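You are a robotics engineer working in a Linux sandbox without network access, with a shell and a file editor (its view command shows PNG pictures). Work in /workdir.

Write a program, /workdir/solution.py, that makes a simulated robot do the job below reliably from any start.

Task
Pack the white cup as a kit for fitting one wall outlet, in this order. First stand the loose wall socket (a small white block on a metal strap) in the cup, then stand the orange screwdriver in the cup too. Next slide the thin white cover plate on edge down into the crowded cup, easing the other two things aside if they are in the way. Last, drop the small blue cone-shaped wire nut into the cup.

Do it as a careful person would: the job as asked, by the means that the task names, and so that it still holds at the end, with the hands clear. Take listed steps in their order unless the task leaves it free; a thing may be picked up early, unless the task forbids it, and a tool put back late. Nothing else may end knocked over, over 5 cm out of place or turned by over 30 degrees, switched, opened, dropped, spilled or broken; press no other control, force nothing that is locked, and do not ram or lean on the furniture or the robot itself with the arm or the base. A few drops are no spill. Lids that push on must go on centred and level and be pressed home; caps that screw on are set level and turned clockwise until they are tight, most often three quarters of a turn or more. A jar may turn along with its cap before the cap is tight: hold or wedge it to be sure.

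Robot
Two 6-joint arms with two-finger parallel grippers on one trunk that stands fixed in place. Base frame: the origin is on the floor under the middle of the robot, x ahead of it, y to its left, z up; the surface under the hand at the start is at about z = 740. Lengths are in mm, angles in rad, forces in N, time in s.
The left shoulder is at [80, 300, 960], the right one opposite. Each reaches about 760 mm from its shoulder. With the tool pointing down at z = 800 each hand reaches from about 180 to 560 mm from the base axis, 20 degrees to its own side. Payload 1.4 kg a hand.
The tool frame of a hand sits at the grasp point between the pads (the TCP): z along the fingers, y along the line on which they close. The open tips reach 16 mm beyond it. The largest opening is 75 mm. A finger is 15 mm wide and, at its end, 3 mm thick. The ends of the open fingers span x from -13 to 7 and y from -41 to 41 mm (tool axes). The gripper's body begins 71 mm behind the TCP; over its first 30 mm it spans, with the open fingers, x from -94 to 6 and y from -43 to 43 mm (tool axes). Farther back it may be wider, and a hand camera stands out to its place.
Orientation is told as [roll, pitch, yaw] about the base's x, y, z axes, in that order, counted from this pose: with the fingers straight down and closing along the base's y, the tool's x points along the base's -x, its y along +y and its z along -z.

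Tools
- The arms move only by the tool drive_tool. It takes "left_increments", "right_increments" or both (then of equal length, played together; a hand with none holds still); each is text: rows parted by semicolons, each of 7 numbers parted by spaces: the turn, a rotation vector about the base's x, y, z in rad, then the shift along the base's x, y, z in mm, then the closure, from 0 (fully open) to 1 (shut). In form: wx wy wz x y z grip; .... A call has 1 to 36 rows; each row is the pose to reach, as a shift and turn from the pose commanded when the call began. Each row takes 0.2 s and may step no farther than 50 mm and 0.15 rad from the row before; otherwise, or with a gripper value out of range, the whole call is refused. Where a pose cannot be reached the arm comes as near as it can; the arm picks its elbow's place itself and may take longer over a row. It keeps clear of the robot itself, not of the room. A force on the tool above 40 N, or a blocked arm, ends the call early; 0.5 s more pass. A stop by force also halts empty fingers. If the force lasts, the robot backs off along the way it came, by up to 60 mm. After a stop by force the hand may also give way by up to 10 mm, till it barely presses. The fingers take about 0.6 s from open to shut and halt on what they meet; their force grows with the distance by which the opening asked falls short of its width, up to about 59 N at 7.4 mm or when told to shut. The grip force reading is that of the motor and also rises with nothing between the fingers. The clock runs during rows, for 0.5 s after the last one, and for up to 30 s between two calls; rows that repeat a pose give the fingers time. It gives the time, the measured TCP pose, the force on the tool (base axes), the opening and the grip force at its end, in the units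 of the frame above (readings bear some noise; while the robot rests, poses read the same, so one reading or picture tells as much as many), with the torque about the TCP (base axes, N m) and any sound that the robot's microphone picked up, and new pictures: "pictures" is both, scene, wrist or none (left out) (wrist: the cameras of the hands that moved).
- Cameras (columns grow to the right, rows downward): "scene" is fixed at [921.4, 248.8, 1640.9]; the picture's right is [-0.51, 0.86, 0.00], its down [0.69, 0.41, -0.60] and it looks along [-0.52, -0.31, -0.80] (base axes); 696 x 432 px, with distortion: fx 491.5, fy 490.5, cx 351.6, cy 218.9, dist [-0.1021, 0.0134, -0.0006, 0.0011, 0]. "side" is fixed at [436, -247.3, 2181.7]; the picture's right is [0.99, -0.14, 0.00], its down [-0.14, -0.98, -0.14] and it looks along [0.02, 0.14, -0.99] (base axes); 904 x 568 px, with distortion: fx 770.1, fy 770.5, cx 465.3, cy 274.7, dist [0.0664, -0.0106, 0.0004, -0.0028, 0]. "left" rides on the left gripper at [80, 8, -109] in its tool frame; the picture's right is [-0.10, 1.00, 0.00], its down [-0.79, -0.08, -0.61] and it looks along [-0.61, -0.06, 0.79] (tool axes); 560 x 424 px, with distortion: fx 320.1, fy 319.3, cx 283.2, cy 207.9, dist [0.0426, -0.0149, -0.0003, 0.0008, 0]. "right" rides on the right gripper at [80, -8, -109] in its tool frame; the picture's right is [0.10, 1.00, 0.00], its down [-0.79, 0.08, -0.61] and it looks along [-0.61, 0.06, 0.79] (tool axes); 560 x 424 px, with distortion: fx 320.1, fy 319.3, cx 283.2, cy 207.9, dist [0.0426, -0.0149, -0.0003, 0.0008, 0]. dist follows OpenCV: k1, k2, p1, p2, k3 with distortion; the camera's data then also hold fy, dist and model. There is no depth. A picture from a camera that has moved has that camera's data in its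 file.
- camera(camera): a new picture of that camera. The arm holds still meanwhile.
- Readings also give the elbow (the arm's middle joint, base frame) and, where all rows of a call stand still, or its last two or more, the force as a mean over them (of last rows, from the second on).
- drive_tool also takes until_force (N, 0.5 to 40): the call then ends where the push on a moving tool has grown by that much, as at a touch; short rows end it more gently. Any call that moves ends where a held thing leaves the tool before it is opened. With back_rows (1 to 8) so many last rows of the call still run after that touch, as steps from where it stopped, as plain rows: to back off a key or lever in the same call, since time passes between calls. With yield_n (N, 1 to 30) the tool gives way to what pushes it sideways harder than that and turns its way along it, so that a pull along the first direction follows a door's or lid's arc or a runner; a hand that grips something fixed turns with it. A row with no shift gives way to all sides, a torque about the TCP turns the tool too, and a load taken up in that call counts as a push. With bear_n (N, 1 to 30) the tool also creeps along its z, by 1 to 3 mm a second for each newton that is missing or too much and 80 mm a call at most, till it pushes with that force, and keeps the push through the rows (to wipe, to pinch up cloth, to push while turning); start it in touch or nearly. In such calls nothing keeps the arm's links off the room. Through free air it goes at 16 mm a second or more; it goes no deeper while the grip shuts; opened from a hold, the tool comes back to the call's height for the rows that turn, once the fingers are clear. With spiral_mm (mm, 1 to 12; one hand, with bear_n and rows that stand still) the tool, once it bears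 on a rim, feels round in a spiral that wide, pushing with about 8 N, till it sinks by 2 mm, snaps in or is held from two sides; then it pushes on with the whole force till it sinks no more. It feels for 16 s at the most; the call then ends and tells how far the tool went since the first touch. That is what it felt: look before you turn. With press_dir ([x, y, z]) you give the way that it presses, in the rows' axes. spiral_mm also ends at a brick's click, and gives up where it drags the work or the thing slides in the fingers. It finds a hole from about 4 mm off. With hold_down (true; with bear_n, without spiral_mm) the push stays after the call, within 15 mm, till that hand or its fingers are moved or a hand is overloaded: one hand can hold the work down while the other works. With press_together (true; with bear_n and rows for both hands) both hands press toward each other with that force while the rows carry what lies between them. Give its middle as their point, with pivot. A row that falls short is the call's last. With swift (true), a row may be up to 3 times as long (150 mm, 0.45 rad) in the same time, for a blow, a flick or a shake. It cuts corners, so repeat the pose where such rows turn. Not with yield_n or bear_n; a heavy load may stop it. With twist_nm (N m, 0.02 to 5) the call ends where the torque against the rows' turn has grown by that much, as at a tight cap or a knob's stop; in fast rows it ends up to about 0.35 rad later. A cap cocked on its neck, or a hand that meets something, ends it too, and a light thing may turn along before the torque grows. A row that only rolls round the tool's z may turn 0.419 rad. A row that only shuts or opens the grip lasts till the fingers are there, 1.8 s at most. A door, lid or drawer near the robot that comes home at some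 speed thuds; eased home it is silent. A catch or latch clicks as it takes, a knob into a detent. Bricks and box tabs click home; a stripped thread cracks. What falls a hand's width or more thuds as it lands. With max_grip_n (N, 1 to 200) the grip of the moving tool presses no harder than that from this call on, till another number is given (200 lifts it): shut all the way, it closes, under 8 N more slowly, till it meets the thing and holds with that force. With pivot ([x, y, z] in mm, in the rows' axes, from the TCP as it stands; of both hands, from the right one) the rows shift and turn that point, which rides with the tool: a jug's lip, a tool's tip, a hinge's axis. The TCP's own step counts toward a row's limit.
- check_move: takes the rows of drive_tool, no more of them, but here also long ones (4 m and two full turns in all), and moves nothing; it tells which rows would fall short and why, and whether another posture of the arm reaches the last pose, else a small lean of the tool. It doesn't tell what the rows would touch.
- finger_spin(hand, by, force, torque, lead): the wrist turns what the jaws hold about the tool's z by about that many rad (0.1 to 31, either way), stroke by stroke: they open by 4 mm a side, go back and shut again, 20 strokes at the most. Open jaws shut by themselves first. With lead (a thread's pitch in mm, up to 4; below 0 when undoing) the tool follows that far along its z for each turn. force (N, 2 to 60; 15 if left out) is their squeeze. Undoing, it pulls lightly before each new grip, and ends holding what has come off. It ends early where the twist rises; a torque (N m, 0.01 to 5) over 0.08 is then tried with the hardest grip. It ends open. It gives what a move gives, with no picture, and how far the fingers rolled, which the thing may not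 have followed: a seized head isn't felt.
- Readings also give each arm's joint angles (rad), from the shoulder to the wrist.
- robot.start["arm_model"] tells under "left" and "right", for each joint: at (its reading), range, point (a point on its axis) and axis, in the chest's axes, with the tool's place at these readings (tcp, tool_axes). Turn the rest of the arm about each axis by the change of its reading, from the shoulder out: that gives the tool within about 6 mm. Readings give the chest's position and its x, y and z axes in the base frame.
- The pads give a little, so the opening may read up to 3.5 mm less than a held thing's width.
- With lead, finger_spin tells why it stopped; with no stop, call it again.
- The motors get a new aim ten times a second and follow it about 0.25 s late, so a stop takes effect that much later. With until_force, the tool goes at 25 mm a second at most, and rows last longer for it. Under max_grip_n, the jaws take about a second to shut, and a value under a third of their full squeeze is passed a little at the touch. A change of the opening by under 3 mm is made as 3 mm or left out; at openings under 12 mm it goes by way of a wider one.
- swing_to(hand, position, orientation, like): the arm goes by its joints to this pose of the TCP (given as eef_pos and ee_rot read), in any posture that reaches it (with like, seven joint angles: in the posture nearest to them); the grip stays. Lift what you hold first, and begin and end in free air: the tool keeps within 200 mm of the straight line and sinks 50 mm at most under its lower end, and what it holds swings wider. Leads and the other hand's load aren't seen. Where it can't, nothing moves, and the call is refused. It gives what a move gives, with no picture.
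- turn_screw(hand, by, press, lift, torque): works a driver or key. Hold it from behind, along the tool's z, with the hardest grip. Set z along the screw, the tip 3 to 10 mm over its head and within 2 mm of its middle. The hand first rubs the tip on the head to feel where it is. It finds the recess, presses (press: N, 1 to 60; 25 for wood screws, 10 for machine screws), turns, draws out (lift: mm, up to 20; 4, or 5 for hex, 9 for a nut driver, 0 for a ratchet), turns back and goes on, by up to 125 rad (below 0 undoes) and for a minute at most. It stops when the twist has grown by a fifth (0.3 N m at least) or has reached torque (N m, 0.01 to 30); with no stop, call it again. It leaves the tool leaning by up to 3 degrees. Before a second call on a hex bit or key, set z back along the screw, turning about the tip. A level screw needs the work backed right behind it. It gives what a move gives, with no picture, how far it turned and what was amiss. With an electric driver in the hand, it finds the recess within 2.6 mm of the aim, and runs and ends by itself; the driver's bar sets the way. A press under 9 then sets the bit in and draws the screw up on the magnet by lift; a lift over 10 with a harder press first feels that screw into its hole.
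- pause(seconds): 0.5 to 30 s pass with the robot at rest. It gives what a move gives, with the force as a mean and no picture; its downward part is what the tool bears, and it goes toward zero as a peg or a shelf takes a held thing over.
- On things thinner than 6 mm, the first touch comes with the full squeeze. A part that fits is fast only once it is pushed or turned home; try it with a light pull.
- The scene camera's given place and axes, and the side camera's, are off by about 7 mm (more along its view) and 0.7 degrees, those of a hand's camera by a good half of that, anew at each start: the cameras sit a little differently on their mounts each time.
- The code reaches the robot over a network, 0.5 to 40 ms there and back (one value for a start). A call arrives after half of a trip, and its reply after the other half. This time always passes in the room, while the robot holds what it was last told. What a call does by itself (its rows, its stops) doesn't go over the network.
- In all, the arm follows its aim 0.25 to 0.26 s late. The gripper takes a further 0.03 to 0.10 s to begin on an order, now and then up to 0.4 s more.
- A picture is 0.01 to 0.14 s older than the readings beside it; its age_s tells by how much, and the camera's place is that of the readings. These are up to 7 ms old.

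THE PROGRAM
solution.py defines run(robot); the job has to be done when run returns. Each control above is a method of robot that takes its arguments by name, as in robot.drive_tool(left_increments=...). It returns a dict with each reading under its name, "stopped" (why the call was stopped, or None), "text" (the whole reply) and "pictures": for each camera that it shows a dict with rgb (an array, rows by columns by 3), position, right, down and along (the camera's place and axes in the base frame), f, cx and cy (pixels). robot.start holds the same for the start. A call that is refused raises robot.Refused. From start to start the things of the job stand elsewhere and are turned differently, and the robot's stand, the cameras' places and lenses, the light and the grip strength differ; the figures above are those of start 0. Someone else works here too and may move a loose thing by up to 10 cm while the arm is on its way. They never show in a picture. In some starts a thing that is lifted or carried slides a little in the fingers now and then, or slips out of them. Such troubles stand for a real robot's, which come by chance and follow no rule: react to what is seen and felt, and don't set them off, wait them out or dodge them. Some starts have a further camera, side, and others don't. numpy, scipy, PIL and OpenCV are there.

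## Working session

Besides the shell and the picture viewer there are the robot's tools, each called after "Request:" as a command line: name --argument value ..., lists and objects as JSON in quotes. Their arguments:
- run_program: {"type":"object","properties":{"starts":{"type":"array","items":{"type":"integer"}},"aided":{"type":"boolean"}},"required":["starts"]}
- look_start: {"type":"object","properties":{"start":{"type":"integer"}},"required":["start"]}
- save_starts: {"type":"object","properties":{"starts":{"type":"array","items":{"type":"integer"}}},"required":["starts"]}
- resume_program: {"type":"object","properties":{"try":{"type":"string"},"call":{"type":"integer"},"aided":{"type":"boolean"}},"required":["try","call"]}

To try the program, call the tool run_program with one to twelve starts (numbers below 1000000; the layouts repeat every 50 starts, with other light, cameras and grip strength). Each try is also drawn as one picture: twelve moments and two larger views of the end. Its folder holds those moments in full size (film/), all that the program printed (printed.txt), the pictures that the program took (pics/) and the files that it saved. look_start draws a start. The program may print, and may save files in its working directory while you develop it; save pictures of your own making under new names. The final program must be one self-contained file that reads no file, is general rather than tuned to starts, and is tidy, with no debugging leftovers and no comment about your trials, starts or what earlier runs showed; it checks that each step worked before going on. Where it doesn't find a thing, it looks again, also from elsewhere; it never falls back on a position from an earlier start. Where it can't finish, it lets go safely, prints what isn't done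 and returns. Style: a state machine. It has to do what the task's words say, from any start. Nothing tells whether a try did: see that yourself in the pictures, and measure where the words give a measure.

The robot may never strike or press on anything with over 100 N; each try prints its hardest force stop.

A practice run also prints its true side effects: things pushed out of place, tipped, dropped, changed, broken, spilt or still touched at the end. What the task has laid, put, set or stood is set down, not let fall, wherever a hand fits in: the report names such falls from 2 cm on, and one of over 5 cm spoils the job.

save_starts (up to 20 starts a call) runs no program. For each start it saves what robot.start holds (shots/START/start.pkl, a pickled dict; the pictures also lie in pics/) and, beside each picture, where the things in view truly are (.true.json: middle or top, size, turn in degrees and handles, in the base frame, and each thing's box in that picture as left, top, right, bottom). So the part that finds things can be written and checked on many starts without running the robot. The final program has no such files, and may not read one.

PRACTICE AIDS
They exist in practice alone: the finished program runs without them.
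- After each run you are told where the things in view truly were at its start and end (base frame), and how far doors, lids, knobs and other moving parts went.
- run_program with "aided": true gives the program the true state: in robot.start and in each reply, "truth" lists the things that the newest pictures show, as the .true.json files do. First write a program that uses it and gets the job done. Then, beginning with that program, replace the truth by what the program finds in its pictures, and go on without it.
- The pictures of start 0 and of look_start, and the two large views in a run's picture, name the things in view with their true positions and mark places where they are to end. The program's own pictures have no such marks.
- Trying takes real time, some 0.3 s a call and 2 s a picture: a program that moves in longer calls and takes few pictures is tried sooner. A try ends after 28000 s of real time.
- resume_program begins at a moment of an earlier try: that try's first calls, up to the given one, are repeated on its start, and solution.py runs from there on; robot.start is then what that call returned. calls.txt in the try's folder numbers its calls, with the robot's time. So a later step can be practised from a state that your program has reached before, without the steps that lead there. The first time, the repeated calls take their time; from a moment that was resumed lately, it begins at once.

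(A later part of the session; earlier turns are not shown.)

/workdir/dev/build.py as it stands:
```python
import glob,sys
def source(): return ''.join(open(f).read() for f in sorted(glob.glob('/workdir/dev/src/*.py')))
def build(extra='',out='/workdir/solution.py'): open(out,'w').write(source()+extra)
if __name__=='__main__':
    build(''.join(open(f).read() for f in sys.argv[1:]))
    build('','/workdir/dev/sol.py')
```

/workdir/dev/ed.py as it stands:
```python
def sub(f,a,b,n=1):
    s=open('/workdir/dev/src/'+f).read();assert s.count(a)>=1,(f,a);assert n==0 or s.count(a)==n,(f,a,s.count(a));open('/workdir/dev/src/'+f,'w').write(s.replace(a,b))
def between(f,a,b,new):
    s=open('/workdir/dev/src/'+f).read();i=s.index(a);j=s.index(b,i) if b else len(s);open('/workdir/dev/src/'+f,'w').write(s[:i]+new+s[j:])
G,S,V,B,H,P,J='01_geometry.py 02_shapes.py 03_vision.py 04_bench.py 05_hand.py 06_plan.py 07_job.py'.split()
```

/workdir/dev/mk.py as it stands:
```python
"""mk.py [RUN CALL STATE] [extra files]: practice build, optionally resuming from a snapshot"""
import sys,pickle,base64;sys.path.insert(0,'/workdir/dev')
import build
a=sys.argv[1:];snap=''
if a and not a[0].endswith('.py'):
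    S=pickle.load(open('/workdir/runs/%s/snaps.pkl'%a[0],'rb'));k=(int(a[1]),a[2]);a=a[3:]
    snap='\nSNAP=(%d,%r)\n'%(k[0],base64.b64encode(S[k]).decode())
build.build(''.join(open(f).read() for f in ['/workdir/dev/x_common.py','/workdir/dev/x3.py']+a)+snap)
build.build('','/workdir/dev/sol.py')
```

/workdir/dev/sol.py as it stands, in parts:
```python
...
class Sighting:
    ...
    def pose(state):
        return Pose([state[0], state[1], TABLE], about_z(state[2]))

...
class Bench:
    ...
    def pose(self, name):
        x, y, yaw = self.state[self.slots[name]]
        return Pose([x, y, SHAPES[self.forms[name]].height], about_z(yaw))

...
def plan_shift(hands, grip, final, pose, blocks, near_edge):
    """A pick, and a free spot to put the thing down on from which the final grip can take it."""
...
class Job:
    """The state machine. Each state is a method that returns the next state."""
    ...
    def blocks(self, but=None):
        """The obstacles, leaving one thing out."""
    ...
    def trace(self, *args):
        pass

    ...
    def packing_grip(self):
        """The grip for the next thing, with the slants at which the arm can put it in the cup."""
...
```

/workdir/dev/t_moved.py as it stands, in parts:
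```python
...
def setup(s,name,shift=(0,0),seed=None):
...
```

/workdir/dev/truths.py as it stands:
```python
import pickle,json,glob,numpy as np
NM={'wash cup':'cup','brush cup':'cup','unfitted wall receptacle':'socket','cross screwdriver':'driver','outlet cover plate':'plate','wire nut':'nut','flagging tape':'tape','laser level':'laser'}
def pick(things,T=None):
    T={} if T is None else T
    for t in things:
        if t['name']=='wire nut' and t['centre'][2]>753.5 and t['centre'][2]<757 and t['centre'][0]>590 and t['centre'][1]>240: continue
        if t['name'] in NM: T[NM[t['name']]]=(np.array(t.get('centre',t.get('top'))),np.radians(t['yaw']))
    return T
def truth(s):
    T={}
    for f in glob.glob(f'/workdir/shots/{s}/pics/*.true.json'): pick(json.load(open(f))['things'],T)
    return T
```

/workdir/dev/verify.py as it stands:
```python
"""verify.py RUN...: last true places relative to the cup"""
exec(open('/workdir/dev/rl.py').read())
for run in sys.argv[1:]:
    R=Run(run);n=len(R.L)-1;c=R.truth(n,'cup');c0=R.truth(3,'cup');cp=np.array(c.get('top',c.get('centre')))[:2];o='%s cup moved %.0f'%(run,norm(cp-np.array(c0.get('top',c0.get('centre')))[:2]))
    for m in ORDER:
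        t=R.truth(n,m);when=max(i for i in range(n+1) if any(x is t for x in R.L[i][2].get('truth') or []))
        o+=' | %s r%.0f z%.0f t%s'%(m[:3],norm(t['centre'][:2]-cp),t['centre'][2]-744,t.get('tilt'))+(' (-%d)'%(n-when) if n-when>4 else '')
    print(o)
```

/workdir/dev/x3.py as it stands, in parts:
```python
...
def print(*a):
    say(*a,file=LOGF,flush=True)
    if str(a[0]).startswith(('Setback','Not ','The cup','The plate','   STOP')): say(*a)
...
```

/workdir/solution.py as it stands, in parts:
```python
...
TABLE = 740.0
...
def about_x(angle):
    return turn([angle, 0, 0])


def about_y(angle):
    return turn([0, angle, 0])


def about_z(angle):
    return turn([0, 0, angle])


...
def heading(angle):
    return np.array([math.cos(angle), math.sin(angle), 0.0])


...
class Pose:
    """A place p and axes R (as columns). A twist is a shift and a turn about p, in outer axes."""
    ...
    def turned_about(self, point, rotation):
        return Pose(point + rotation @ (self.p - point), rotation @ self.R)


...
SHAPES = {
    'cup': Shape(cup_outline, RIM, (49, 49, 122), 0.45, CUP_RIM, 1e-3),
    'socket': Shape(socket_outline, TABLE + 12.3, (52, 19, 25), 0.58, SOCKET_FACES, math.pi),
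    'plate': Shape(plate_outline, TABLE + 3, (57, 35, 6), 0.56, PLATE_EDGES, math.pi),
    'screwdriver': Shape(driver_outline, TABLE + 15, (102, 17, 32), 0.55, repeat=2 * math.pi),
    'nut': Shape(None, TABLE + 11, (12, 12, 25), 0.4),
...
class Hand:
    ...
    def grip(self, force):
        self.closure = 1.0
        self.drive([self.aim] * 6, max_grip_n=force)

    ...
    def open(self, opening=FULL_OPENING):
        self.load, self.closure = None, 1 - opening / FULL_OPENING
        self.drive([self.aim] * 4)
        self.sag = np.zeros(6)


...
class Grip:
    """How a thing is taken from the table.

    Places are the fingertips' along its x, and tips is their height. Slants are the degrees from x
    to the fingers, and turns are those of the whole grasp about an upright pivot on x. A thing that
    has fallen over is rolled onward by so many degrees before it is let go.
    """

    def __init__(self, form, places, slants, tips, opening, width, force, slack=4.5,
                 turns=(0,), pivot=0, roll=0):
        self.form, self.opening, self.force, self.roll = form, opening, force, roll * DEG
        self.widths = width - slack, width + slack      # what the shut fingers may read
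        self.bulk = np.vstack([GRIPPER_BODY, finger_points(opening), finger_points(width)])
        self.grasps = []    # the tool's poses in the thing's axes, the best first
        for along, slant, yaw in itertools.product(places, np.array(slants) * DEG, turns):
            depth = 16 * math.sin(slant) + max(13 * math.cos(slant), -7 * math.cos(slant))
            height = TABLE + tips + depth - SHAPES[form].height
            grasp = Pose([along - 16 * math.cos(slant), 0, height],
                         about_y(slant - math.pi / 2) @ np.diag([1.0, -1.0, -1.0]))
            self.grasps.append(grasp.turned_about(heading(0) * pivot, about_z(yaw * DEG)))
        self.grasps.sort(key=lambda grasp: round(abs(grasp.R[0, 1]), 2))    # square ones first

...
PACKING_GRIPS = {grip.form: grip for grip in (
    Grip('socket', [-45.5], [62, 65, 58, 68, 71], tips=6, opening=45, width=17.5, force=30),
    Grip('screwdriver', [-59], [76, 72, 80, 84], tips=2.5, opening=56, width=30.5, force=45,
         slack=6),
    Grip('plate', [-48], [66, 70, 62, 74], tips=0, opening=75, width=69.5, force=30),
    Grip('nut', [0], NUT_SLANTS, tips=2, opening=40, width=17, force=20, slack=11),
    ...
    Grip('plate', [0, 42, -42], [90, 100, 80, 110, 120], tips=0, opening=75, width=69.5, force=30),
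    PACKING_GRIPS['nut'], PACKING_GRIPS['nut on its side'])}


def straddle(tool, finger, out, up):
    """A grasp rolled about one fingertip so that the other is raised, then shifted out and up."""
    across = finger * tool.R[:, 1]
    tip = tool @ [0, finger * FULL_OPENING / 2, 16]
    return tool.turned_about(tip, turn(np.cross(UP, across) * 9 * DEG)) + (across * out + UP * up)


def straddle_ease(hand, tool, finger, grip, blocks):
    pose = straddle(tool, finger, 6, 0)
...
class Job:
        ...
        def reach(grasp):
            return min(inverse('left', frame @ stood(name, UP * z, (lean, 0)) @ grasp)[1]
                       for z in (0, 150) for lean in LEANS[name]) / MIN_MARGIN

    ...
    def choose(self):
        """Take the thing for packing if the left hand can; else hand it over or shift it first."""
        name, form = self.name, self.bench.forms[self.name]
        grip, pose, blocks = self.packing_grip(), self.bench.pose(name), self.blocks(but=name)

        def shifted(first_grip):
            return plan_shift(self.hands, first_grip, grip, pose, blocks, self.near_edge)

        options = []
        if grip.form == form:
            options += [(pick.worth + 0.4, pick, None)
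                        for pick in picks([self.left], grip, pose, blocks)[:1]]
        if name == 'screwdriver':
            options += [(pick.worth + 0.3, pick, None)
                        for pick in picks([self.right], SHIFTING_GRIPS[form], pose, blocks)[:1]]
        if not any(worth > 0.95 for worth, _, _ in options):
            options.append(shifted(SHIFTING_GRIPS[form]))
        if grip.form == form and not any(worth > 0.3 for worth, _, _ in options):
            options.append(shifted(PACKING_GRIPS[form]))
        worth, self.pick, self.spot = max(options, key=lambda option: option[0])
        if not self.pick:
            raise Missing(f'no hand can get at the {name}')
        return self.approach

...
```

```bash
cd /workdir; python3 - <<'E'
exec(open('dev/ed.py').read())
sub(P,'''    to the fingers, and turns are those of the whole grasp about an upright pivot on x. A thing that
    has fallen over is rolled onward by so many degrees before it is let go.
''','''    to the fingers, leans are those of the fingers to one side, and turns are those of the whole
    grasp about an upright pivot on x. A thing that has fallen over is rolled onward by so many
    degrees before it is let go.
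''')
sub(P,"turns=(0,), pivot=0, roll=0):","leans=(0,), turns=(0,), pivot=0, roll=0):")
between(P,"        for along, slant, yaw in itertools.product(places","        self.grasps.sort(",'''        for along, slant, lean, yaw in itertools.product(
                places, np.radians(slants), np.radians(leans), np.radians(turns)):
            depth = 16 * math.sin(slant) + max(13 * math.cos(slant), -7 * math.cos(slant))
            height = TABLE + tips + opening / 2 * abs(math.sin(lean)) - SHAPES[form].height
            grasp = Pose([along, 0, height], about_x(lean)) @ Pose(
                [-16 * math.cos(slant), 0, depth],
                about_y(slant - math.pi / 2) @ np.diag([1.0, -1.0, -1.0]))
            self.grasps.append(grasp.turned_about(heading(0) * pivot, about_z(yaw)))
''')
sub(P,'''    PACKING_GRIPS['nut'], PACKING_GRIPS['nut on its side'])}
''','''    PACKING_GRIPS['nut'], PACKING_GRIPS['nut on its side'])}
# Further ways to shift a thing that lies close beside another, or at the end of the arms' reach.
SPARE_GRIPS = [
    PACKING_GRIPS['socket'], PACKING_GRIPS['screwdriver'], PACKING_GRIPS['plate'],
    Grip('socket', [45.5], [118, 125, 110, 132], tips=6, opening=36, width=17.5, force=30),
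    Grip('socket', [0, 22], [90, 105, 120], tips=2, opening=48, width=33, force=35,
         leans=(15, -15)),
    Grip('screwdriver', [-59, -30], [90, 105, 120, 132], tips=2.5, opening=48, width=30.5,
         force=45, slack=6, leans=(0, 15, -15), turns=(0, 180), pivot=-45),
    Grip('plate', [50], [120, 128, 135], tips=0, opening=75, width=69.5, force=30)]
''')
sub(J,'''        if grip.form == form and not any(worth > 0.3 for worth, _, _ in options):
            options.append(shifted(PACKING_GRIPS[form]))
''','''        for spare in SPARE_GRIPS:
            if spare.form == form and not any(worth > 0.3 for worth, _, _ in options):
                options.append(shifted(spare))
''')
E
python3 dev/mk.py; cp dev/final_072.py solution.py
cat > dev/t_moved2.py <<'E'
import sys;A=sys.argv[1:];sys.argv=sys.argv[:1]
exec(open('/workdir/dev/t_moved.py').read())
cases=sorted(o for f in A for o in pickle.load(open('/tmp/moved_%s.pkl'%f,'rb')) if o[4]<0.25)
for s,name,d,seed,w0 in cases:
    j=setup(s,name,d,seed);t=time.time()
    try:
        j.choose();g=j.pick.grasp;o='%.2f %s spare %s p %s slant %.0f lean %.0f'%(j.W[0],j.pick.side,[i for i,x in enumerate(SPARE_GRIPS) if x is j.pick.grip],g.p.round(),math.degrees(math.acos(g.R[0,2])),math.degrees(math.asin(g.R[2,1])))
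    except Trouble: o='NONE'
    print(s,name,np.array(d),seed,'%.2f ->'%w0,o,'%.1fs'%(time.time()-t),flush=True)
E
OMP_NUM_THREADS=1 python3 dev/t_moved2.py 3 4
```

```text
3 socket [ 21. -51.] 14750 0.07 -> 0.96 left spare [3] p [55.  0. 11.] slant 125 lean 0 0.1s
3 socket [ 47. -70.] 708350 -1.00 -> 0.75 left spare [4] p [30. -4. 13.] slant 120 lean -15 0.1s
3 socket [ 52. -60.] 3168 0.16 -> 0.63 left spare [3] p [56.  0. 10.] slant 132 lean 0 0.1s
5 socket [-22. -49.] 812988 0.05 -> 0.99 right spare [3] p [53.  0. 11.] slant 118 lean 0 0.1s
5 socket [-14. -51.] 544982 -1.00 -> 0.95 right spare [3] p [55.  0. 11.] slant 125 lean 0 0.1s
5 socket [ 63. -20.] 353886 -1.00 -> 0.36 left spare [4] p [ 4. -4. 13.] slant 105 lean -15 0.1s
5 socket [63.  5.] 768908 0.24 -> 0.68 left spare [3] p [53.  0. 11.] slant 118 lean 0 0.1s
5 socket [92. -3.] 601544 -1.00 -> 0.93 left spare [4] p [ 4. -4. 13.] slant 105 lean -15 0.1s
6 plate [74. 16.] 526795 -1.00 -> 0.36 left spare [6] p [60.  0. 14.] slant 128 lean 0 0.2s
6 plate [76. -7.] 287340 0.23 -> 0.44 left spare [6] p [61.  0. 13.] slant 135 lean 0 0.4s
6 plate [79. -8.] 424701 0.10 -> 0.32 left spare [6] p [61.  0. 13.] slant 135 lean 0 0.3s
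8 socket [61. -3.] 318719 -1.00 -> 0.97 left spare [4] p [-0. -4. 11.] slant 90 lean -15 0.1s
8 socket [ 69. -17.] 695436 -1.00 -> 0.97 left spare [4] p [-0. -4. 11.] slant 90 lean -15 0.1s
8 socket [ 73. -10.] 707136 -1.00 -> 0.97 left spare [4] p [-0. -4. 11.] slant 90 lean -15 0.1s
8 socket [ 75. -66.] 60616 -1.00 -> 0.97 left spare [4] p [-0. -4. 11.] slant 90 lean -15 0.1s
8 socket [79. 28.] 76445 -1.00 -> 0.97 left spare [4] p [-0. -4. 11.] slant 90 lean -15 0.1s
8 socket [ 96. -20.] 235290 -1.00 -> 0.96 left spare [4] p [-0. -4. 11.] slant 90 lean -15 0.1s
20 plate [83.  7.] 578779 0.19 -> 0.91 left spare [6] p [60.  0. 14.] slant 128 lean 0 0.1s
33 plate [ 76. -19.] 68259 0.14 -> 0.89 left spare [6] p [61.  0. 13.] slant 135 lean 0 0.4s
35 plate [48. 14.] 391208 -1.00 -> NONE 0.1s
35 plate [52.  6.] 610388 -1.00 -> 0.04 right spare [6] p [61.  0. 13.] slant 135 lean 0 0.1s
35 plate [57.  5.] 955945 -1.00 -> NONE 0.1s
35 plate [65.  6.] 441001 -1.00 -> NONE 2.0s
35 plate [68.  6.] 697256 -1.00 -> NONE 1.6s
35 plate [68.  8.] 135626 0.01 -> 0.01 right spare [] p [-34.   0.  14.] slant 120 lean 0 0.1s
35 plate [70.  6.] 316259 -1.00 -> NONE 1.6s
35 plate [71.  2.] 426293 0.06 -> 0.06 right spare [] p [ 8.  0. 14.] slant 120 lean 0 3.8s
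35 plate [82.  8.] 629 0.16 -> 0.16 left spare [] p [-34.   0.  14.] slant 120 lean 0 2.4s
35 plate [85. -0.] 597511 0.09 -> 0.19 right spare [6] p [58.  0. 14.] slant 120 lean 0 0.3s
35 plate [88. 12.] 480689 -1.00 -> NONE 0.1s
35 plate [90. -3.] 427560 0.23 -> 0.28 left spare [6] p [58.  0. 14.] slant 120 lean 0 5.0s
35 plate [97. 12.] 250407 -1.00 -> NONE 0.1s
37 screwdriver [ 50. -23.] 939112 -1.00 -> 0.53 right spare [5] p [-71.   4.  10.] slant 48 lean -15 0.7s
37 screwdriver [ 59. -22.] 729237 -1.00 -> 0.46 right spare [5] p [-68.   4.  10.] slant 60 lean -15 0.8s
37 socket [ 52. -19.] 879668 -1.00 -> 0.96 left spare [3] p [55.  0. 11.] slant 125 lean 0 0.2s
37 socket [57. -5.] 22239 0.02 -> 0.96 left spare [3] p [55.  0. 11.] slant 125 lean 0 0.2s
38 socket [ 92. -10.] 178649 0.13 -> 0.98 left spare [3] p [53.  0. 11.] slant 118 lean 0 0.1s
38 socket [ 98. -11.] 495241 -1.00 -> 0.98 left spare [3] p [53.  0. 11.] slant 118 lean 0 0.1s
44 screwdriver [91. 32.] 740645 -1.00 -> 0.83 right spare [5] p [-48.   4.  10.] slant 132 lean 15 0.7s
44 screwdriver [92. 12.] 132014 -1.00 -> 0.82 right spare [5] p [-48.   4.  10.] slant 132 lean 15 0.7s
48 plate [ 59. -28.] 114850 0.01 -> 0.46 left spare [6] p [61.  0. 13.] slant 135 lean 0 8.7s
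49 socket [34. 74.] 182494 -1.00 -> 0.94 left spare [4] p [-0. -4. 11.] slant 90 lean -15 0.1s
49 socket [42. 82.] 119588 -1.00 -> 0.91 left spare [4] p [ 8.  4. 13.] slant 120 lean 15 0.1s
49 socket [54. 33.] 640160 -1.00 -> 0.95 left spare [4] p [-0. -4. 11.] slant 90 lean -15 0.1s
49 socket [76. 60.] 82702 -1.00 -> 0.03 left spare [4] p [30.  4. 13.] slant 120 lean 15 0.1s
```

```bash
cd /workdir; cat > dev/x_spare.py <<'E'

FORCE={'socket':[3,4],'screwdriver':[5],'plate':[6]}
_choose=Job.choose
def forced(self):
    name=self.name;form=self.bench.forms[name];todo=FORCE.get(name)
    if todo and self.pick and self.pick.grip is getattr(self,'_g',None) and self._n!=getattr(self,'_shifts',0): todo.pop(0);self._g=None
    if not todo or form!=name: return _choose(self)
    g=copy.copy(SPARE_GRIPS[todo[0]])
    if todo[0] in(4,5): g.grasps=[x for x in g.grasps if abs(x.R[2,1])>.1]
    if todo[0]==6: g.grasps=g.grasps[1:][::-1]
    w,self.pick,self.spot=plan_shift(self.hands,g,self.packing_grip(),self.bench.pose(name),self.blocks(but=name),self.near_edge)
    if w<.2: print('Setback: (no forced pick)',name,todo.pop(0));return forced(self)
    self._g,self._n=g,getattr(self,'_shifts',0);self.trace('choose',w);print('      FORCED',todo[0]);return self.approach
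Job.choose=forced
_shift=Job.shift
def shift(self):
    self._shifts=getattr(self,'_shifts',0)+1;return _shift(self)
Job.shift=shift
E
python3 dev/mk.py dev/x_spare.py; cp -r dev/src dev/src_081
```

```text
(no output)
```

Request:
run_program --starts '[37,8,5,20]' --aided true

```text
start 37: the program ran to its end; ended at 646 s after 389 calls; force stops 0; side effects: none; picture: runs/081_start37/film.png
truly, at the start (base frame, mm): unfitted wall receptacle middle [410.0, 219.0, 752.0], turned 93.0 degrees; wash cup top [509.0, 117.0, 744.0], turned -87.0 degrees; cross screwdriver middle [486.0, -282.0, 755.0], turned 8.0 degrees; outlet cover plate middle [332.0, -20.0, 743.0], turned 96.0 degrees; wire nut middle [354.0, 155.0, 752.0], turned -62.0 degrees; laser level switch middle [524.0, -389.0, 841.0], turned to -0.0 degrees (shut 0.0, open 44.0); laser level middle [530.0, -400.0, 787.0], turned -75.0 degrees; flagging tape middle [483.0, -140.0, 755.0], turned -90.0 degrees; brush cup middle [509.0, 117.0, 795.0], turned -87.0 degrees; wire nut middle [604.0, 374.0, 755.0], turned -97.0 degrees; wire nut middle [632.0, 342.0, 755.0], turned -87.0 degrees; wire nut middle [660.0, 311.0, 755.0], turned -171.0 degrees; wire nut middle [604.0, 469.0, 755.0], turned -180.0 degrees; wire nut middle [632.0, 438.0, 755.0], turned -175.0 degrees; stud finder middle [370.0, -580.0, 756.0], turned 70.0 degrees; parts tray middle [660.0, 390.0, 754.0], turned -90.0 degrees
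truly, at the end (base frame, mm): unfitted wall receptacle middle [539.0, 105.0, 796.0], turned 66.0 degrees; wash cup top [518.0, 114.0, 744.0], turned -84.0 degrees; cross screwdriver middle [528.0, 125.0, 834.0], turned -128.0 degrees; outlet cover plate middle [507.0, 119.0, 801.0], turned -114.0 degrees; wire nut middle [519.0, 84.0, 757.0], turned -170.0 degrees; laser level switch middle [524.0, -389.0, 841.0], turned to -0.0 degrees (shut 0.0, open 44.0); pendulum lock middle [489.0, -390.0, 787.0], turned to -0.0 degrees (shut 0.0, open 44.0); laser level middle [530.0, -400.0, 787.0], turned -75.0 degrees; stud finder middle [370.0, -580.0, 756.0], turned 70.0 degrees; stud finder switch middle [355.0, -620.0, 778.0], turned to -0.0 degrees (shut 0.0, open 44.0); flagging tape middle [483.0, -140.0, 755.0], turned -90.0 degrees; electrical box middle [530.0, -580.0, 775.0], turned -40.0 degrees; brush cup middle [518.0, 114.0, 795.0], turned -84.0 degrees; wire nut middle [604.0, 374.0, 755.0], turned -97.0 degrees; wire nut middle [604.0, 469.0, 755.0], turned -180.0 degrees; wire nut middle [632.0, 342.0, 755.0], turned -87.0 degrees
truly, parts that move: laser level switch turns from 0 (shut) to 44 (open) degrees: -0 at the start, -0 to -0 on the way, -0 at the end; stud finder switch turns from 0 (shut) to 44 (open) degrees: -0 at the start, -0 to -0 on the way, -0 at the end; pendulum lock turns from 0 (shut) to 44 (open) degrees: -0 at the start, -0 to -0 on the way, -0 at the end; voltage pen switch turns from 0 (shut) to 44 (open) degrees: -0 at the start, -0 to -0 on the way, -0 at the end; label dial turns from 0 (shut) to 120 (open) degrees: 0 at the start, 0 to 0 on the way, 0 at the end; print button slides from 0 (shut) to 3 (open) mm: -0 at the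 start, -0 to -0 on the way, -0 at the end
Setback: the fingers did not close on the socket as they should
Setback: the fingers did not close on the socket as they should
Setback: the fingers did not close on the socket as they should
Setback: the fingers did not close on the socket as they should
Setback: the fingers did not close on the socket as they should
Setback: the fingers did not close on the socket as they should
Setback: the fingers did not close on the socket as they should
Setback: the fingers did not close on the socket as they should
Setback: the fingers did not close on the socket as they should
Setback: the fingers did not close on the socket as they should
Setback: the fingers did not close on the socket as they should
Setback: (no forced pick) plate 6
The cup is packed.

start 8: the program ran to its end; ended at 681 s after 395 calls; force stops 0; side effects: none; picture: runs/081_start8/film.png
truly, at the start (base frame, mm): unfitted wall receptacle middle [512.0, 386.0, 752.0], turned -175.0 degrees; wash cup top [591.0, 68.0, 744.0], turned -147.0 degrees; cross screwdriver middle [401.0, -158.0, 755.0], turned 107.0 degrees; outlet cover plate middle [445.0, 66.0, 743.0], turned 117.0 degrees; wire nut middle [586.0, 206.0, 752.0], turned -25.0 degrees; pendulum lock middle [589.0, -390.0, 787.0], turned to -0.0 degrees (shut 0.0, open 44.0); laser level switch middle [624.0, -389.0, 841.0], turned to -0.0 degrees (shut 0.0, open 44.0); laser level middle [630.0, -400.0, 787.0], turned -75.0 degrees; flagging tape middle [510.0, -79.0, 755.0], turned -90.0 degrees; stud finder middle [470.0, -580.0, 756.0], turned 70.0 degrees; electrical box middle [630.0, -580.0, 775.0], turned -40.0 degrees; brush cup middle [591.0, 68.0, 795.0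], turned -147.0 degrees; nine-volt battery middle [700.0, 550.0, 748.0], turned -77.0 degrees
truly, at the end (base frame, mm): unfitted wall receptacle middle [623.0, 58.0, 796.0], turned -120.0 degrees; wash cup top [603.0, 65.0, 744.0], turned -153.0 degrees; cross screwdriver middle [596.0, 51.0, 833.0], turned 80.0 degrees; outlet cover plate middle [591.0, 69.0, 801.0], turned -108.0 degrees; wire nut middle [612.0, 93.0, 789.0], turned -147.0 degrees; pendulum lock middle [589.0, -390.0, 787.0], turned to -0.0 degrees (shut 0.0, open 44.0); laser level switch middle [624.0, -389.0, 841.0], turned to -0.0 degrees (shut 0.0, open 44.0); stud finder middle [470.0, -580.0, 756.0], turned 70.0 degrees; stud finder switch middle [455.0, -620.0, 778.0], turned to -0.0 degrees (shut 0.0, open 44.0); laser level middle [630.0, -400.0, 787.0], turned -75.0 degrees; flagging tape middle [510.0, -79.0, 755.0], turned -90.0 degrees
truly, parts that move: pendulum lock turns from 0 (shut) to 44 (open) degrees: -0 at the start, -0 to -0 on the way, -0 at the end; laser level switch turns from 0 (shut) to 44 (open) degrees: -0 at the start, -0 to -0 on the way, -0 at the end; voltage pen switch turns from 0 (shut) to 44 (open) degrees: -0 at the start, -0 to -0 on the way, -0 at the end; print button slides from 0 (shut) to 3 (open) mm: -0 at the start, -0 to -0 on the way, -0 at the end; label dial turns from 0 (shut) to 120 (open) degrees: 0 at the start, 0 to 0 on the way, 0 at the end; stud finder switch turns from 0 (shut) to 44 (open) degrees: -0 at the start, -0 to -0 on the way, -0 at the end
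Setback: the fingers did not close on the socket as they should
Setback: the fingers did not close on the socket as they should
Setback: the fingers did not close on the socket as they should
Setback: the fingers did not close on the socket as they should
Setback: the fingers did not close on the socket as they should
Setback: the fingers did not close on the socket as they should
Setback: the fingers did not close on the socket as they should
Setback: the fingers did not close on the socket as they should
Setback: the fingers did not close on the socket as they should
Setback: the fingers did not close on the socket as they should
Setback: the fingers did not close on the socket as they should
   STOP 314 stopped in row 1 (left hand): the held thing left the tool; the commanded pose is now the measured one
Setback: the plate slipped out of the left hand
Setback: the nut has moved
The cup is packed.

start 5: the program ran to its end; ended at 383 s after 231 calls; force stops 0; side effects: none; picture: runs/081_start5/film.png
truly, at the start (base frame, mm): unfitted wall receptacle middle [514.0, 179.0, 752.0], turned -67.0 degrees; wash cup top [580.0, 70.0, 744.0], turned -165.0 degrees; cross screwdriver middle [448.0, -369.0, 755.0], turned 77.0 degrees; outlet cover plate middle [366.0, 3.0, 743.0], turned -63.0 degrees; wire nut middle [457.0, 17.0, 752.0], turned 71.0 degrees; flagging tape middle [460.0, -190.0, 755.0], turned -90.0 degrees; pendulum lock middle [539.0, -390.0, 787.0], turned to -0.0 degrees (shut 0.0, open 44.0); laser level switch middle [574.0, -389.0, 841.0], turned to -0.0 degrees (shut 0.0, open 44.0); laser level middle [580.0, -400.0, 787.0], turned -75.0 degrees; wire nut middle [654.0, 374.0, 755.0], turned -97.0 degrees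; stud finder middle [420.0, -580.0, 756.0], turned 70.0 degrees; brush cup middle [580.0, 70.0, 795.0], turned -165.0 degrees; wire nut middle [682.0, 342.0, 755.0], turned -87.0 degrees; stud finder switch middle [405.0, -620.0, 778.0], turned to -0.0 degrees (shut 0.0, open 44.0); wire nut middle [654.0, 469.0, 755.0], turned -180.0 degrees; wire nut middle [710.0, 311.0, 755.0], turned -171.0 degrees
truly, at the end (base frame, mm): unfitted wall receptacle middle [603.0, 58.0, 795.0], turned 65.0 degrees; wash cup top [584.0, 67.0, 744.0], turned -161.0 degrees; cross screwdriver middle [592.0, 79.0, 834.0], turned -127.0 degrees; outlet cover plate middle [573.0, 72.0, 801.0], turned -115.0 degrees; laser level switch middle [574.0, -389.0, 841.0], turned to -0.0 degrees (shut 0.0, open 44.0); pendulum lock middle [539.0, -390.0, 787.0], turned to -0.0 degrees (shut 0.0, open 44.0); flagging tape middle [460.0, -190.0, 755.0], turned -90.0 degrees; stud finder middle [420.0, -580.0, 756.0], turned 70.0 degrees; laser level middle [580.0, -400.0, 787.0], turned -75.0 degrees; stud finder switch middle [405.0, -620.0, 778.0], turned to -0.0 degrees (shut 0.0, open 44.0); electrical box middle [580.0, -580.0, 775.0], turned -40.0 degrees; wire nut middle [654.0, 374.0, 755.0], turned -97.0 degrees; wire nut middle [654.0, 469.0, 755.0], turned -180.0 degrees
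truly, parts that move: pendulum lock turns from 0 (shut) to 44 (open) degrees: -0 at the start, -0 to -0 on the way, -0 at the end; laser level switch turns from 0 (shut) to 44 (open) degrees: -0 at the start, -0 to -0 on the way, -0 at the end; stud finder switch turns from 0 (shut) to 44 (open) degrees: -0 at the start, -0 to -0 on the way, -0 at the end; voltage pen switch turns from 0 (shut) to 44 (open) degrees: -0 at the start, -0 to -0 on the way, -0 at the end; print button slides from 0 (shut) to 3 (open) mm: -0 at the start, -0 to -0 on the way, -0 at the end; label dial turns from 0 (shut) to 120 (open) degrees: 0 at the start, 0 to 0 on the way, 0 at the end
Setback: (no forced pick) socket 3
Setback: (no forced pick) plate 6
Setback: the fingers did not close on the nut as they should
The cup is packed.

start 20: the program ran to its end; ended at 480 s after 264 calls; force stops 0; side effects: none; picture: runs/081_start20/film.png
truly, at the start (base frame, mm): unfitted wall receptacle middle [430.0, 485.0, 752.0], turned 97.0 degrees; wash cup top [625.0, 133.0, 744.0], turned 21.0 degrees; cross screwdriver middle [402.0, -66.0, 755.0], turned -7.0 degrees; outlet cover plate middle [477.0, 211.0, 743.0], turned 109.0 degrees; wire nut middle [462.0, 365.0, 752.0], turned 17.0 degrees; pendulum lock middle [539.0, -390.0, 787.0], turned to -0.0 degrees (shut 0.0, open 44.0); laser level switch middle [574.0, -389.0, 841.0], turned to -0.0 degrees (shut 0.0, open 44.0); laser level middle [580.0, -400.0, 787.0], turned -75.0 degrees; flagging tape middle [460.0, 46.0, 755.0], turned -90.0 degrees; wire nut middle [654.0, 374.0, 755.0], turned -97.0 degrees; brush cup middle [625.0, 133.0, 795.0], turned 21.0 degrees; stud finder middle [420.0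, -580.0, 756.0], turned 70.0 degrees; wire nut middle [682.0, 342.0, 755.0], turned -87.0 degrees; stud finder switch middle [405.0, -620.0, 778.0], turned to -0.0 degrees (shut 0.0, open 44.0); wire nut middle [654.0, 469.0, 755.0], turned -180.0 degrees; wire nut middle [710.0, 311.0, 755.0], turned -171.0 degrees
truly, at the end (base frame, mm): unfitted wall receptacle middle [654.0, 122.0, 795.0], turned -107.0 degrees; wash cup top [634.0, 128.0, 744.0], turned 28.0 degrees; cross screwdriver middle [642.0, 141.0, 834.0], turned -118.0 degrees; outlet cover plate middle [628.0, 130.0, 801.0], turned 77.0 degrees; laser level switch middle [574.0, -389.0, 841.0], turned to -0.0 degrees (shut 0.0, open 44.0); pendulum lock middle [539.0, -390.0, 787.0], turned to -0.0 degrees (shut 0.0, open 44.0); stud finder middle [420.0, -580.0, 756.0], turned 70.0 degrees; laser level middle [580.0, -400.0, 787.0], turned -75.0 degrees; stud finder switch middle [405.0, -620.0, 778.0], turned to -0.0 degrees (shut 0.0, open 44.0); electrical box middle [580.0, -580.0, 775.0], turned -40.0 degrees; flagging tape middle [460.0, 46.0, 755.0], turned -90.0 degrees; wire nut middle [654.0, 374.0, 755.0], turned -97.0 degrees; wire nut middle [654.0, 469.0, 755.0], turned -180.0 degrees
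truly, parts that move: pendulum lock turns from 0 (shut) to 44 (open) degrees: -0 at the start, -0 to -0 on the way, -0 at the end; laser level switch turns from 0 (shut) to 44 (open) degrees: -0 at the start, -0 to -0 on the way, -0 at the end; stud finder switch turns from 0 (shut) to 44 (open) degrees: -0 at the start, -0 to -0 on the way, -0 at the end; voltage pen switch turns from 0 (shut) to 44 (open) degrees: -0 at the start, -0 to -0 on the way, -0 at the end; battery cover turns from 0 (shut) to 110 (open) degrees: -0 at the start, -0 to -0 on the way, -0 at the end; label dial turns from 0 (shut) to 120 (open) degrees: 0 at the start, 0 to 0 on the way, 0 at the end; print button slides from 0 (shut) to 3 (open) mm: -0 at the start, -0 to -0 on the way, -0 at the end
Setback: the fingers did not close on the socket as they should
Setback: the fingers did not close on the socket as they should
Setback: the fingers did not close on the socket as they should
Setback: the socket is not seen where it was
Setback: the fingers did not close on the socket as they should
The cup is packed.
```

```bash
cd /workdir; cp dev/final_072.py solution.py; for s in 37 8 5 20; do echo == $s; grep -E "FORCED|choose |gripped|at grasp|shifted|Setback|MISS" runs/081_start$s/trace.txt | grep -v "s choose" | cut -c1-130 | head -28; done
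```

```text
== 37
      #11 choose 0.99 ('left', array([53.,  0., 11.]), 118) [395.1 280.  752.3]
      FORCED 3
      #13 choose 0.92 ('left', array([51.,  0., 11.]), 110) [370.1 310.  752.3]
      FORCED 3
      #23 at grasp off [ 0.9 -0.1  0.1] z -0.4 [0.6, -1.5, 1.7]
      #24 gripped 31.9 26.3
Setback: the fingers did not close on the socket as they should
      #29 choose 0.92 ('left', array([51.,  0., 11.]), 110) [370.1 310.  752.3]
      FORCED 3
      #39 at grasp off [-0.2  0.1 -1. ] z 1.0 [-0.2, 0.2, 4.4]
      #40 gripped 32.5 26.4
Setback: the fingers did not close on the socket as they should
      #45 choose 0.92 ('left', array([51.,  0., 11.]), 110) [370.1 310.  752.3]
      FORCED 3
      #52 at grasp off [ 0.4 -0.2 -1. ] z 0.7 [-0.5, 0.5, 6.8]
      #53 gripped 32.0 26.4
Setback: the fingers did not close on the socket as they should
      #58 choose 0.92 ('left', array([51.,  0., 11.]), 110) [370.1 310.  752.3]
      FORCED 3
      #69 at grasp off [1.4 0.  0.9] z -1.4 [-0.5, 0.0, 2.6]
      #70 gripped 30.5 32.7
Setback: the fingers did not close on the socket as they should
      #75 choose 0.92 ('left', array([51.,  0., 11.]), 110) [370.1 310.  752.3]
      FORCED 3
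      #82 at grasp off [0.4 0.1 0. ] z -0.1 [-0.7, -0.7, 1.7]
      #83 gripped 31.9 26.6
Setback: the fingers did not close on the socket as they should
      #88 choose 0.92 ('left', array([51.,  0., 11.]), 110) [370.1 310.  752.3]
== 8
      #11 choose 0.97 ('left', array([53.,  0., 11.]), 118) [516.1 400.  752.3]
      FORCED 3
      #17 at grasp off [ 0.4 -0.8 -0.7] z 0.5 [0.1, 0.8, 1.2]
      #18 gripped 32.2 28.6
Setback: the fingers did not close on the socket as they should
      #23 choose 0.97 ('left', array([53.,  0., 11.]), 118) [516.1 400.  752.3]
      FORCED 3
      #34 at grasp off [1.1 1.1 1. ] z -1.4 [-1.0, 0.1, 2.3]
      #35 gripped 32.2 28.7
Setback: the fingers did not close on the socket as they should
      #40 choose 0.97 ('left', array([53.,  0., 11.]), 118) [516.1 400.  752.3]
      FORCED 3
      #46 at grasp off [ 1.4 -0.7 -0.8] z 0.0 [-8.2, 1.1, 1.7]
      #47 gripped 32.2 29.7
Setback: the fingers did not close on the socket as they should
      #52 choose 0.97 ('left', array([53.,  0., 11.]), 118) [516.1 400.  752.3]
      FORCED 3
      #58 at grasp off [-0.2 -0.7 -1. ] z 1.0 [0.1, 0.0, 2.8]
      #59 gripped 32.2 29.2
Setback: the fingers did not close on the socket as they should
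      #64 choose 0.97 ('left', array([53.,  0., 11.]), 118) [491.1 400.  752.3]
      FORCED 3
      #74 at grasp off [-1.2 -0.7 -1.6] z 1.9 [3.1, -0.1, 0.5]
      #75 gripped 32.2 28.9
Setback: the fingers did not close on the socket as they should
      #80 choose 0.97 ('left', array([53.,  0., 11.]), 118) [491.1 400.  752.3]
      FORCED 3
      #89 at grasp off [-1.7 -0.9 -1. ] z 1.6 [-6.0, 0.5, 2.2]
== 5
      #11 choose 0.98 ('left', array([53.,  0., 11.]), 118) [483.9 190.  752.3]
      FORCED 3
Setback: (no forced pick) socket 3
      #13 choose 0.26 ('left', array([30., -4., 13.]), 120) [483.9 130.  752.3]
      FORCED 4
      #22 at grasp off [ 0.5 -0.6 -0.3] z 0.2 [-1.3, 1.6, 2.4]
      #23 gripped 34.3 31.3
      #32 shifted off [-0.2 -2.5 -0.6] z 1.3 [-3.0, 2.3, -1.5]
      #34 choose 1.11 ('left', array([-51.,   0.,  13.]), 71) None
      #44 at grasp off [-0.6  1.8 -2.8] z 2.5 [0.8, -0.5, 1.3]
      #45 gripped 17.2 26.2
      #70 choose 0.63 ('right', array([-35.,   4.,  10.]), 75) [358.9 220.  755. ]
      FORCED 5
      #80 at grasp off [-1.1 -0.2 -1.6] z 1.8 [-0.7, -0.7, 3.5]
      #81 gripped 27.7 42.9
      #90 shifted off [-3.  -4.3 -3.9] z 5.5 [3.2, 7.6, -1.6]
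      #92 choose 1.39 ('left', array([-63.,   0.,   6.]), 76) None
      #100 at grasp off [ 1.1 -1.2  0.8] z -0.5 [-1.0, -0.1, 2.2]
      #101 gripped 32.8 42.9
Setback: (no forced pick) plate 6
      #126 choose 0.96 ('right', array([ 5.,  0., 14.]), 110) [372.6  70.  743. ]
      #135 at grasp off [ 0.8  3.1 -1.6] z 1.7 [-2.7, -2.5, 1.3]
      #136 at grasp off [ 0.3  4.  -0.6] z 0.5 [-2.4, -3.8, 4.5]
      #137 gripped 69.0 26.5
      #146 shifted off [-4.5 -0.5 -1.7] z 3.1 [-1.5, -2.0, -1.1]
      #148 choose 1.38 ('left', array([-55.,   0.,  17.]), 66) None
      #156 at grasp off [-0.8 -3.7  1.7] z -1.2 [-3.8, 1.0, 1.5]
      #157 at grasp off [-0.5 -5.1  1.6] z -1.7 [-1.8, 1.3, 3.1]
== 20
      #11 choose 0.96 ('left', array([53.,  0., 11.]), 118) [381.9 430.  752.3]
      FORCED 3
      #18 at grasp off [ 0.6 -0.6  0.3] z -0.5 [-0.3, -0.2, 3.4]
      #19 gripped 25.8 30.3
Setback: the fingers did not close on the socket as they should
      #24 choose 0.96 ('left', array([53.,  0., 11.]), 118) [381.9 430.  752.3]
      FORCED 3
      #31 at grasp off [-1.3  0.2 -0.6] z 1.1 [-0.1, -0.1, 3.6]
      #32 gripped 25.8 27.9
Setback: the fingers did not close on the socket as they should
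      #37 choose 0.96 ('left', array([53.,  0., 11.]), 118) [381.9 430.  752.3]
      FORCED 3
      #45 at grasp off [-1.8 -0.2 -2.3] z 2.8 [-3.0, -0.8, 5.5]
      #46 gripped 32.3 30.4
Setback: the fingers did not close on the socket as they should
      #51 choose 0.96 ('left', array([53.,  0., 11.]), 118) [381.9 430.  752.3]
      FORCED 3
      #53 MISS socket 140 ['0.30 socket', '0.34 socket on its side']
Setback: the socket is not seen where it was
      #56 choose 0.96 ('left', array([53.,  0., 11.]), 118) [381.9 430.  752.3]
      FORCED 3
      #66 at grasp off [ 2.5 -0.9 -0.5] z -0.8 [-2.0, -1.4, 2.9]
      #67 gripped 32.3 30.1
Setback: the fingers did not close on the socket as they should
      #72 choose 0.95 ('left', array([53.,  0., 11.]), 118) [381.9 430.  752.3]
      FORCED 3
      #78 at grasp off [ 1.5  0.4 -0.2] z -0.5 [-0.1, -0.9, 2.6]
      #79 gripped 17.5 30.6
```

```bash
cd /workdir; for s in 37 8 5 20; do echo == $s; grep -E "FORCED|choose |gripped|at grasp|shifted|Setback|MISS" runs/081_start$s/trace.txt | grep -v "s choose" | awk '/FORCED [456]/{p=1; print prev} p{print} /shifted|Setback/{p=0} {prev=$0}' | cut -c1-130 | head -30; done; python3 dev/verify.py 081_start37 081_start8 081_start5 081_start20
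```

```text
== 37
      #188 choose 0.98 ('left', array([-0., -4., 11.]), 90) [370.1 310.  752.3]
      FORCED 4
      #195 at grasp off [ 1.2  0.9 -2.1] z 1.8 [-4.2, -0.7, 6.2]
      #196 gripped 35.0 30.4
      #203 shifted off [-0.4 -1.1 -1.5] z 1.7 [-1.3, 0.3, 0.3]
      #239 choose 0.77 ('right', array([-39.,   4.,  10.]), 60) [420.1 160.  755. ]
      FORCED 5
      #246 at grasp off [ 0.3  0.5 -0.4] z 0.0 [-1.9, 0.6, 4.5]
      #247 gripped 29.1 42.0
      #255 shifted off [-0.2  1.2 -0.5] z 0.2 [1.8, 3.4, -1.3]
== 8
      #179 choose 0.98 ('left', array([-0., -4., 11.]), 90) [516.1 400.  752.3]
      FORCED 4
      #186 at grasp off [ 0.  -0.8 -0.1] z 0.3 [-5.3, -1.7, 2.7]
      #187 gripped 34.4 29.8
      #193 shifted off [-0.8 -2.3 -0.2] z 0.8 [0.2, -0.7, -0.1]
      #231 choose 0.81 ('left', array([-48.,   4.,  10.]), 132) [399.4 220.  755. ]
      FORCED 5
      #239 at grasp off [-0.9 -0.9 -0.7] z 0.9 [-1.9, 2.2, 1.6]
      #240 gripped 31.4 49.8
      #247 shifted off [-2.1 -2.  -1.2] z 1.7 [1.8, 0.2, -1.7]
      #282 choose 0.99 ('right', array([61.,  0., 13.]), 135) [445.  70. 743.]
      FORCED 6
      #290 at grasp off [-1.4  2.8 -0.4] z 0.8 [0.5, 3.5, 0.8]
      #291 at grasp off [-0.9 -2.9  0.5] z 0.7 [1.2, 2.4, -1.6]
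      #292 at grasp off [-1.2 -6.   0.3] z 0.6 [-1.7, -1.4, 5.1]
      #293 gripped 69.2 26.2
      #300 shifted off [-3.7  0.1  1. ] z 2.0 [-3.0, -2.5, -0.3]
== 5
      #13 choose 0.26 ('left', array([30., -4., 13.]), 120) [483.9 130.  752.3]
      FORCED 4
      #22 at grasp off [ 0.5 -0.6 -0.3] z 0.2 [-1.3, 1.6, 2.4]
      #23 gripped 34.3 31.3
      #32 shifted off [-0.2 -2.5 -0.6] z 1.3 [-3.0, 2.3, -1.5]
      #70 choose 0.63 ('right', array([-35.,   4.,  10.]), 75) [358.9 220.  755. ]
      FORCED 5
      #80 at grasp off [-1.1 -0.2 -1.6] z 1.8 [-0.7, -0.7, 3.5]
      #81 gripped 27.7 42.9
      #90 shifted off [-3.  -4.3 -3.9] z 5.5 [3.2, 7.6, -1.6]
== 20
      #87 choose 0.98 ('left', array([-0., -4., 11.]), 90) [381.9 430.  752.3]
      FORCED 4
      #94 at grasp off [ 0.3 -1.1 -1.7] z 1.9 [-1.2, -0.5, 5.6]
      #95 gripped 36.5 30.0
      #101 shifted off [ 0.3  0.3 -3.8] z 3.6 [4.7, 1.6, 0.4]
      #135 choose 0.94 ('right', array([-31.,   4.,   9.]), 90) [340.1  40.  755. ]
      FORCED 5
      #142 at grasp off [-0.4 -0.6 -2.1] z 2.1 [-0.5, -0.6, 3.0]
      #143 gripped 28.1 41.7
      #148 shifted off [ 0.2  0.3 -2.4] z 2.2 [-0.8, -0.7, -0.6]
      #178 choose 0.97 ('right', array([61.,  0., 13.]), 135) [415.1 190.  743. ]
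      FORCED 6
      #188 at grasp off [-4.   7.8 -0.9] z 4.7 [-3.9, -7.6, 2.2]
      #189 at grasp off [-1.   6.9  0.4] z 0.5 [-3.7, -6.5, 2.1]
      #190 gripped 69.2 30.8
      #195 shifted off [-5.3  1.  -1. ] z 4.5 [0.6, 0.9, -0.6]
081_start37 cup moved 9 | soc r23 z52 t87 | scr r15 z90 t78 | pla r12 z57 t97 | nut r30 z13 t147
081_start8 cup moved 12 | soc r21 z52 t87 | scr r16 z89 t81 | pla r13 z57 t97 | nut r29 z45 t30
081_start5 cup moved 5 | soc r21 z51 t84 | scr r14 z90 t83 | pla r12 z57 t97 | nut r30 z43 t11
081_start20 cup moved 10 | soc r21 z51 t86 | scr r15 z90 t81 | pla r6 z57 t91 | nut r28 z12 t0
```

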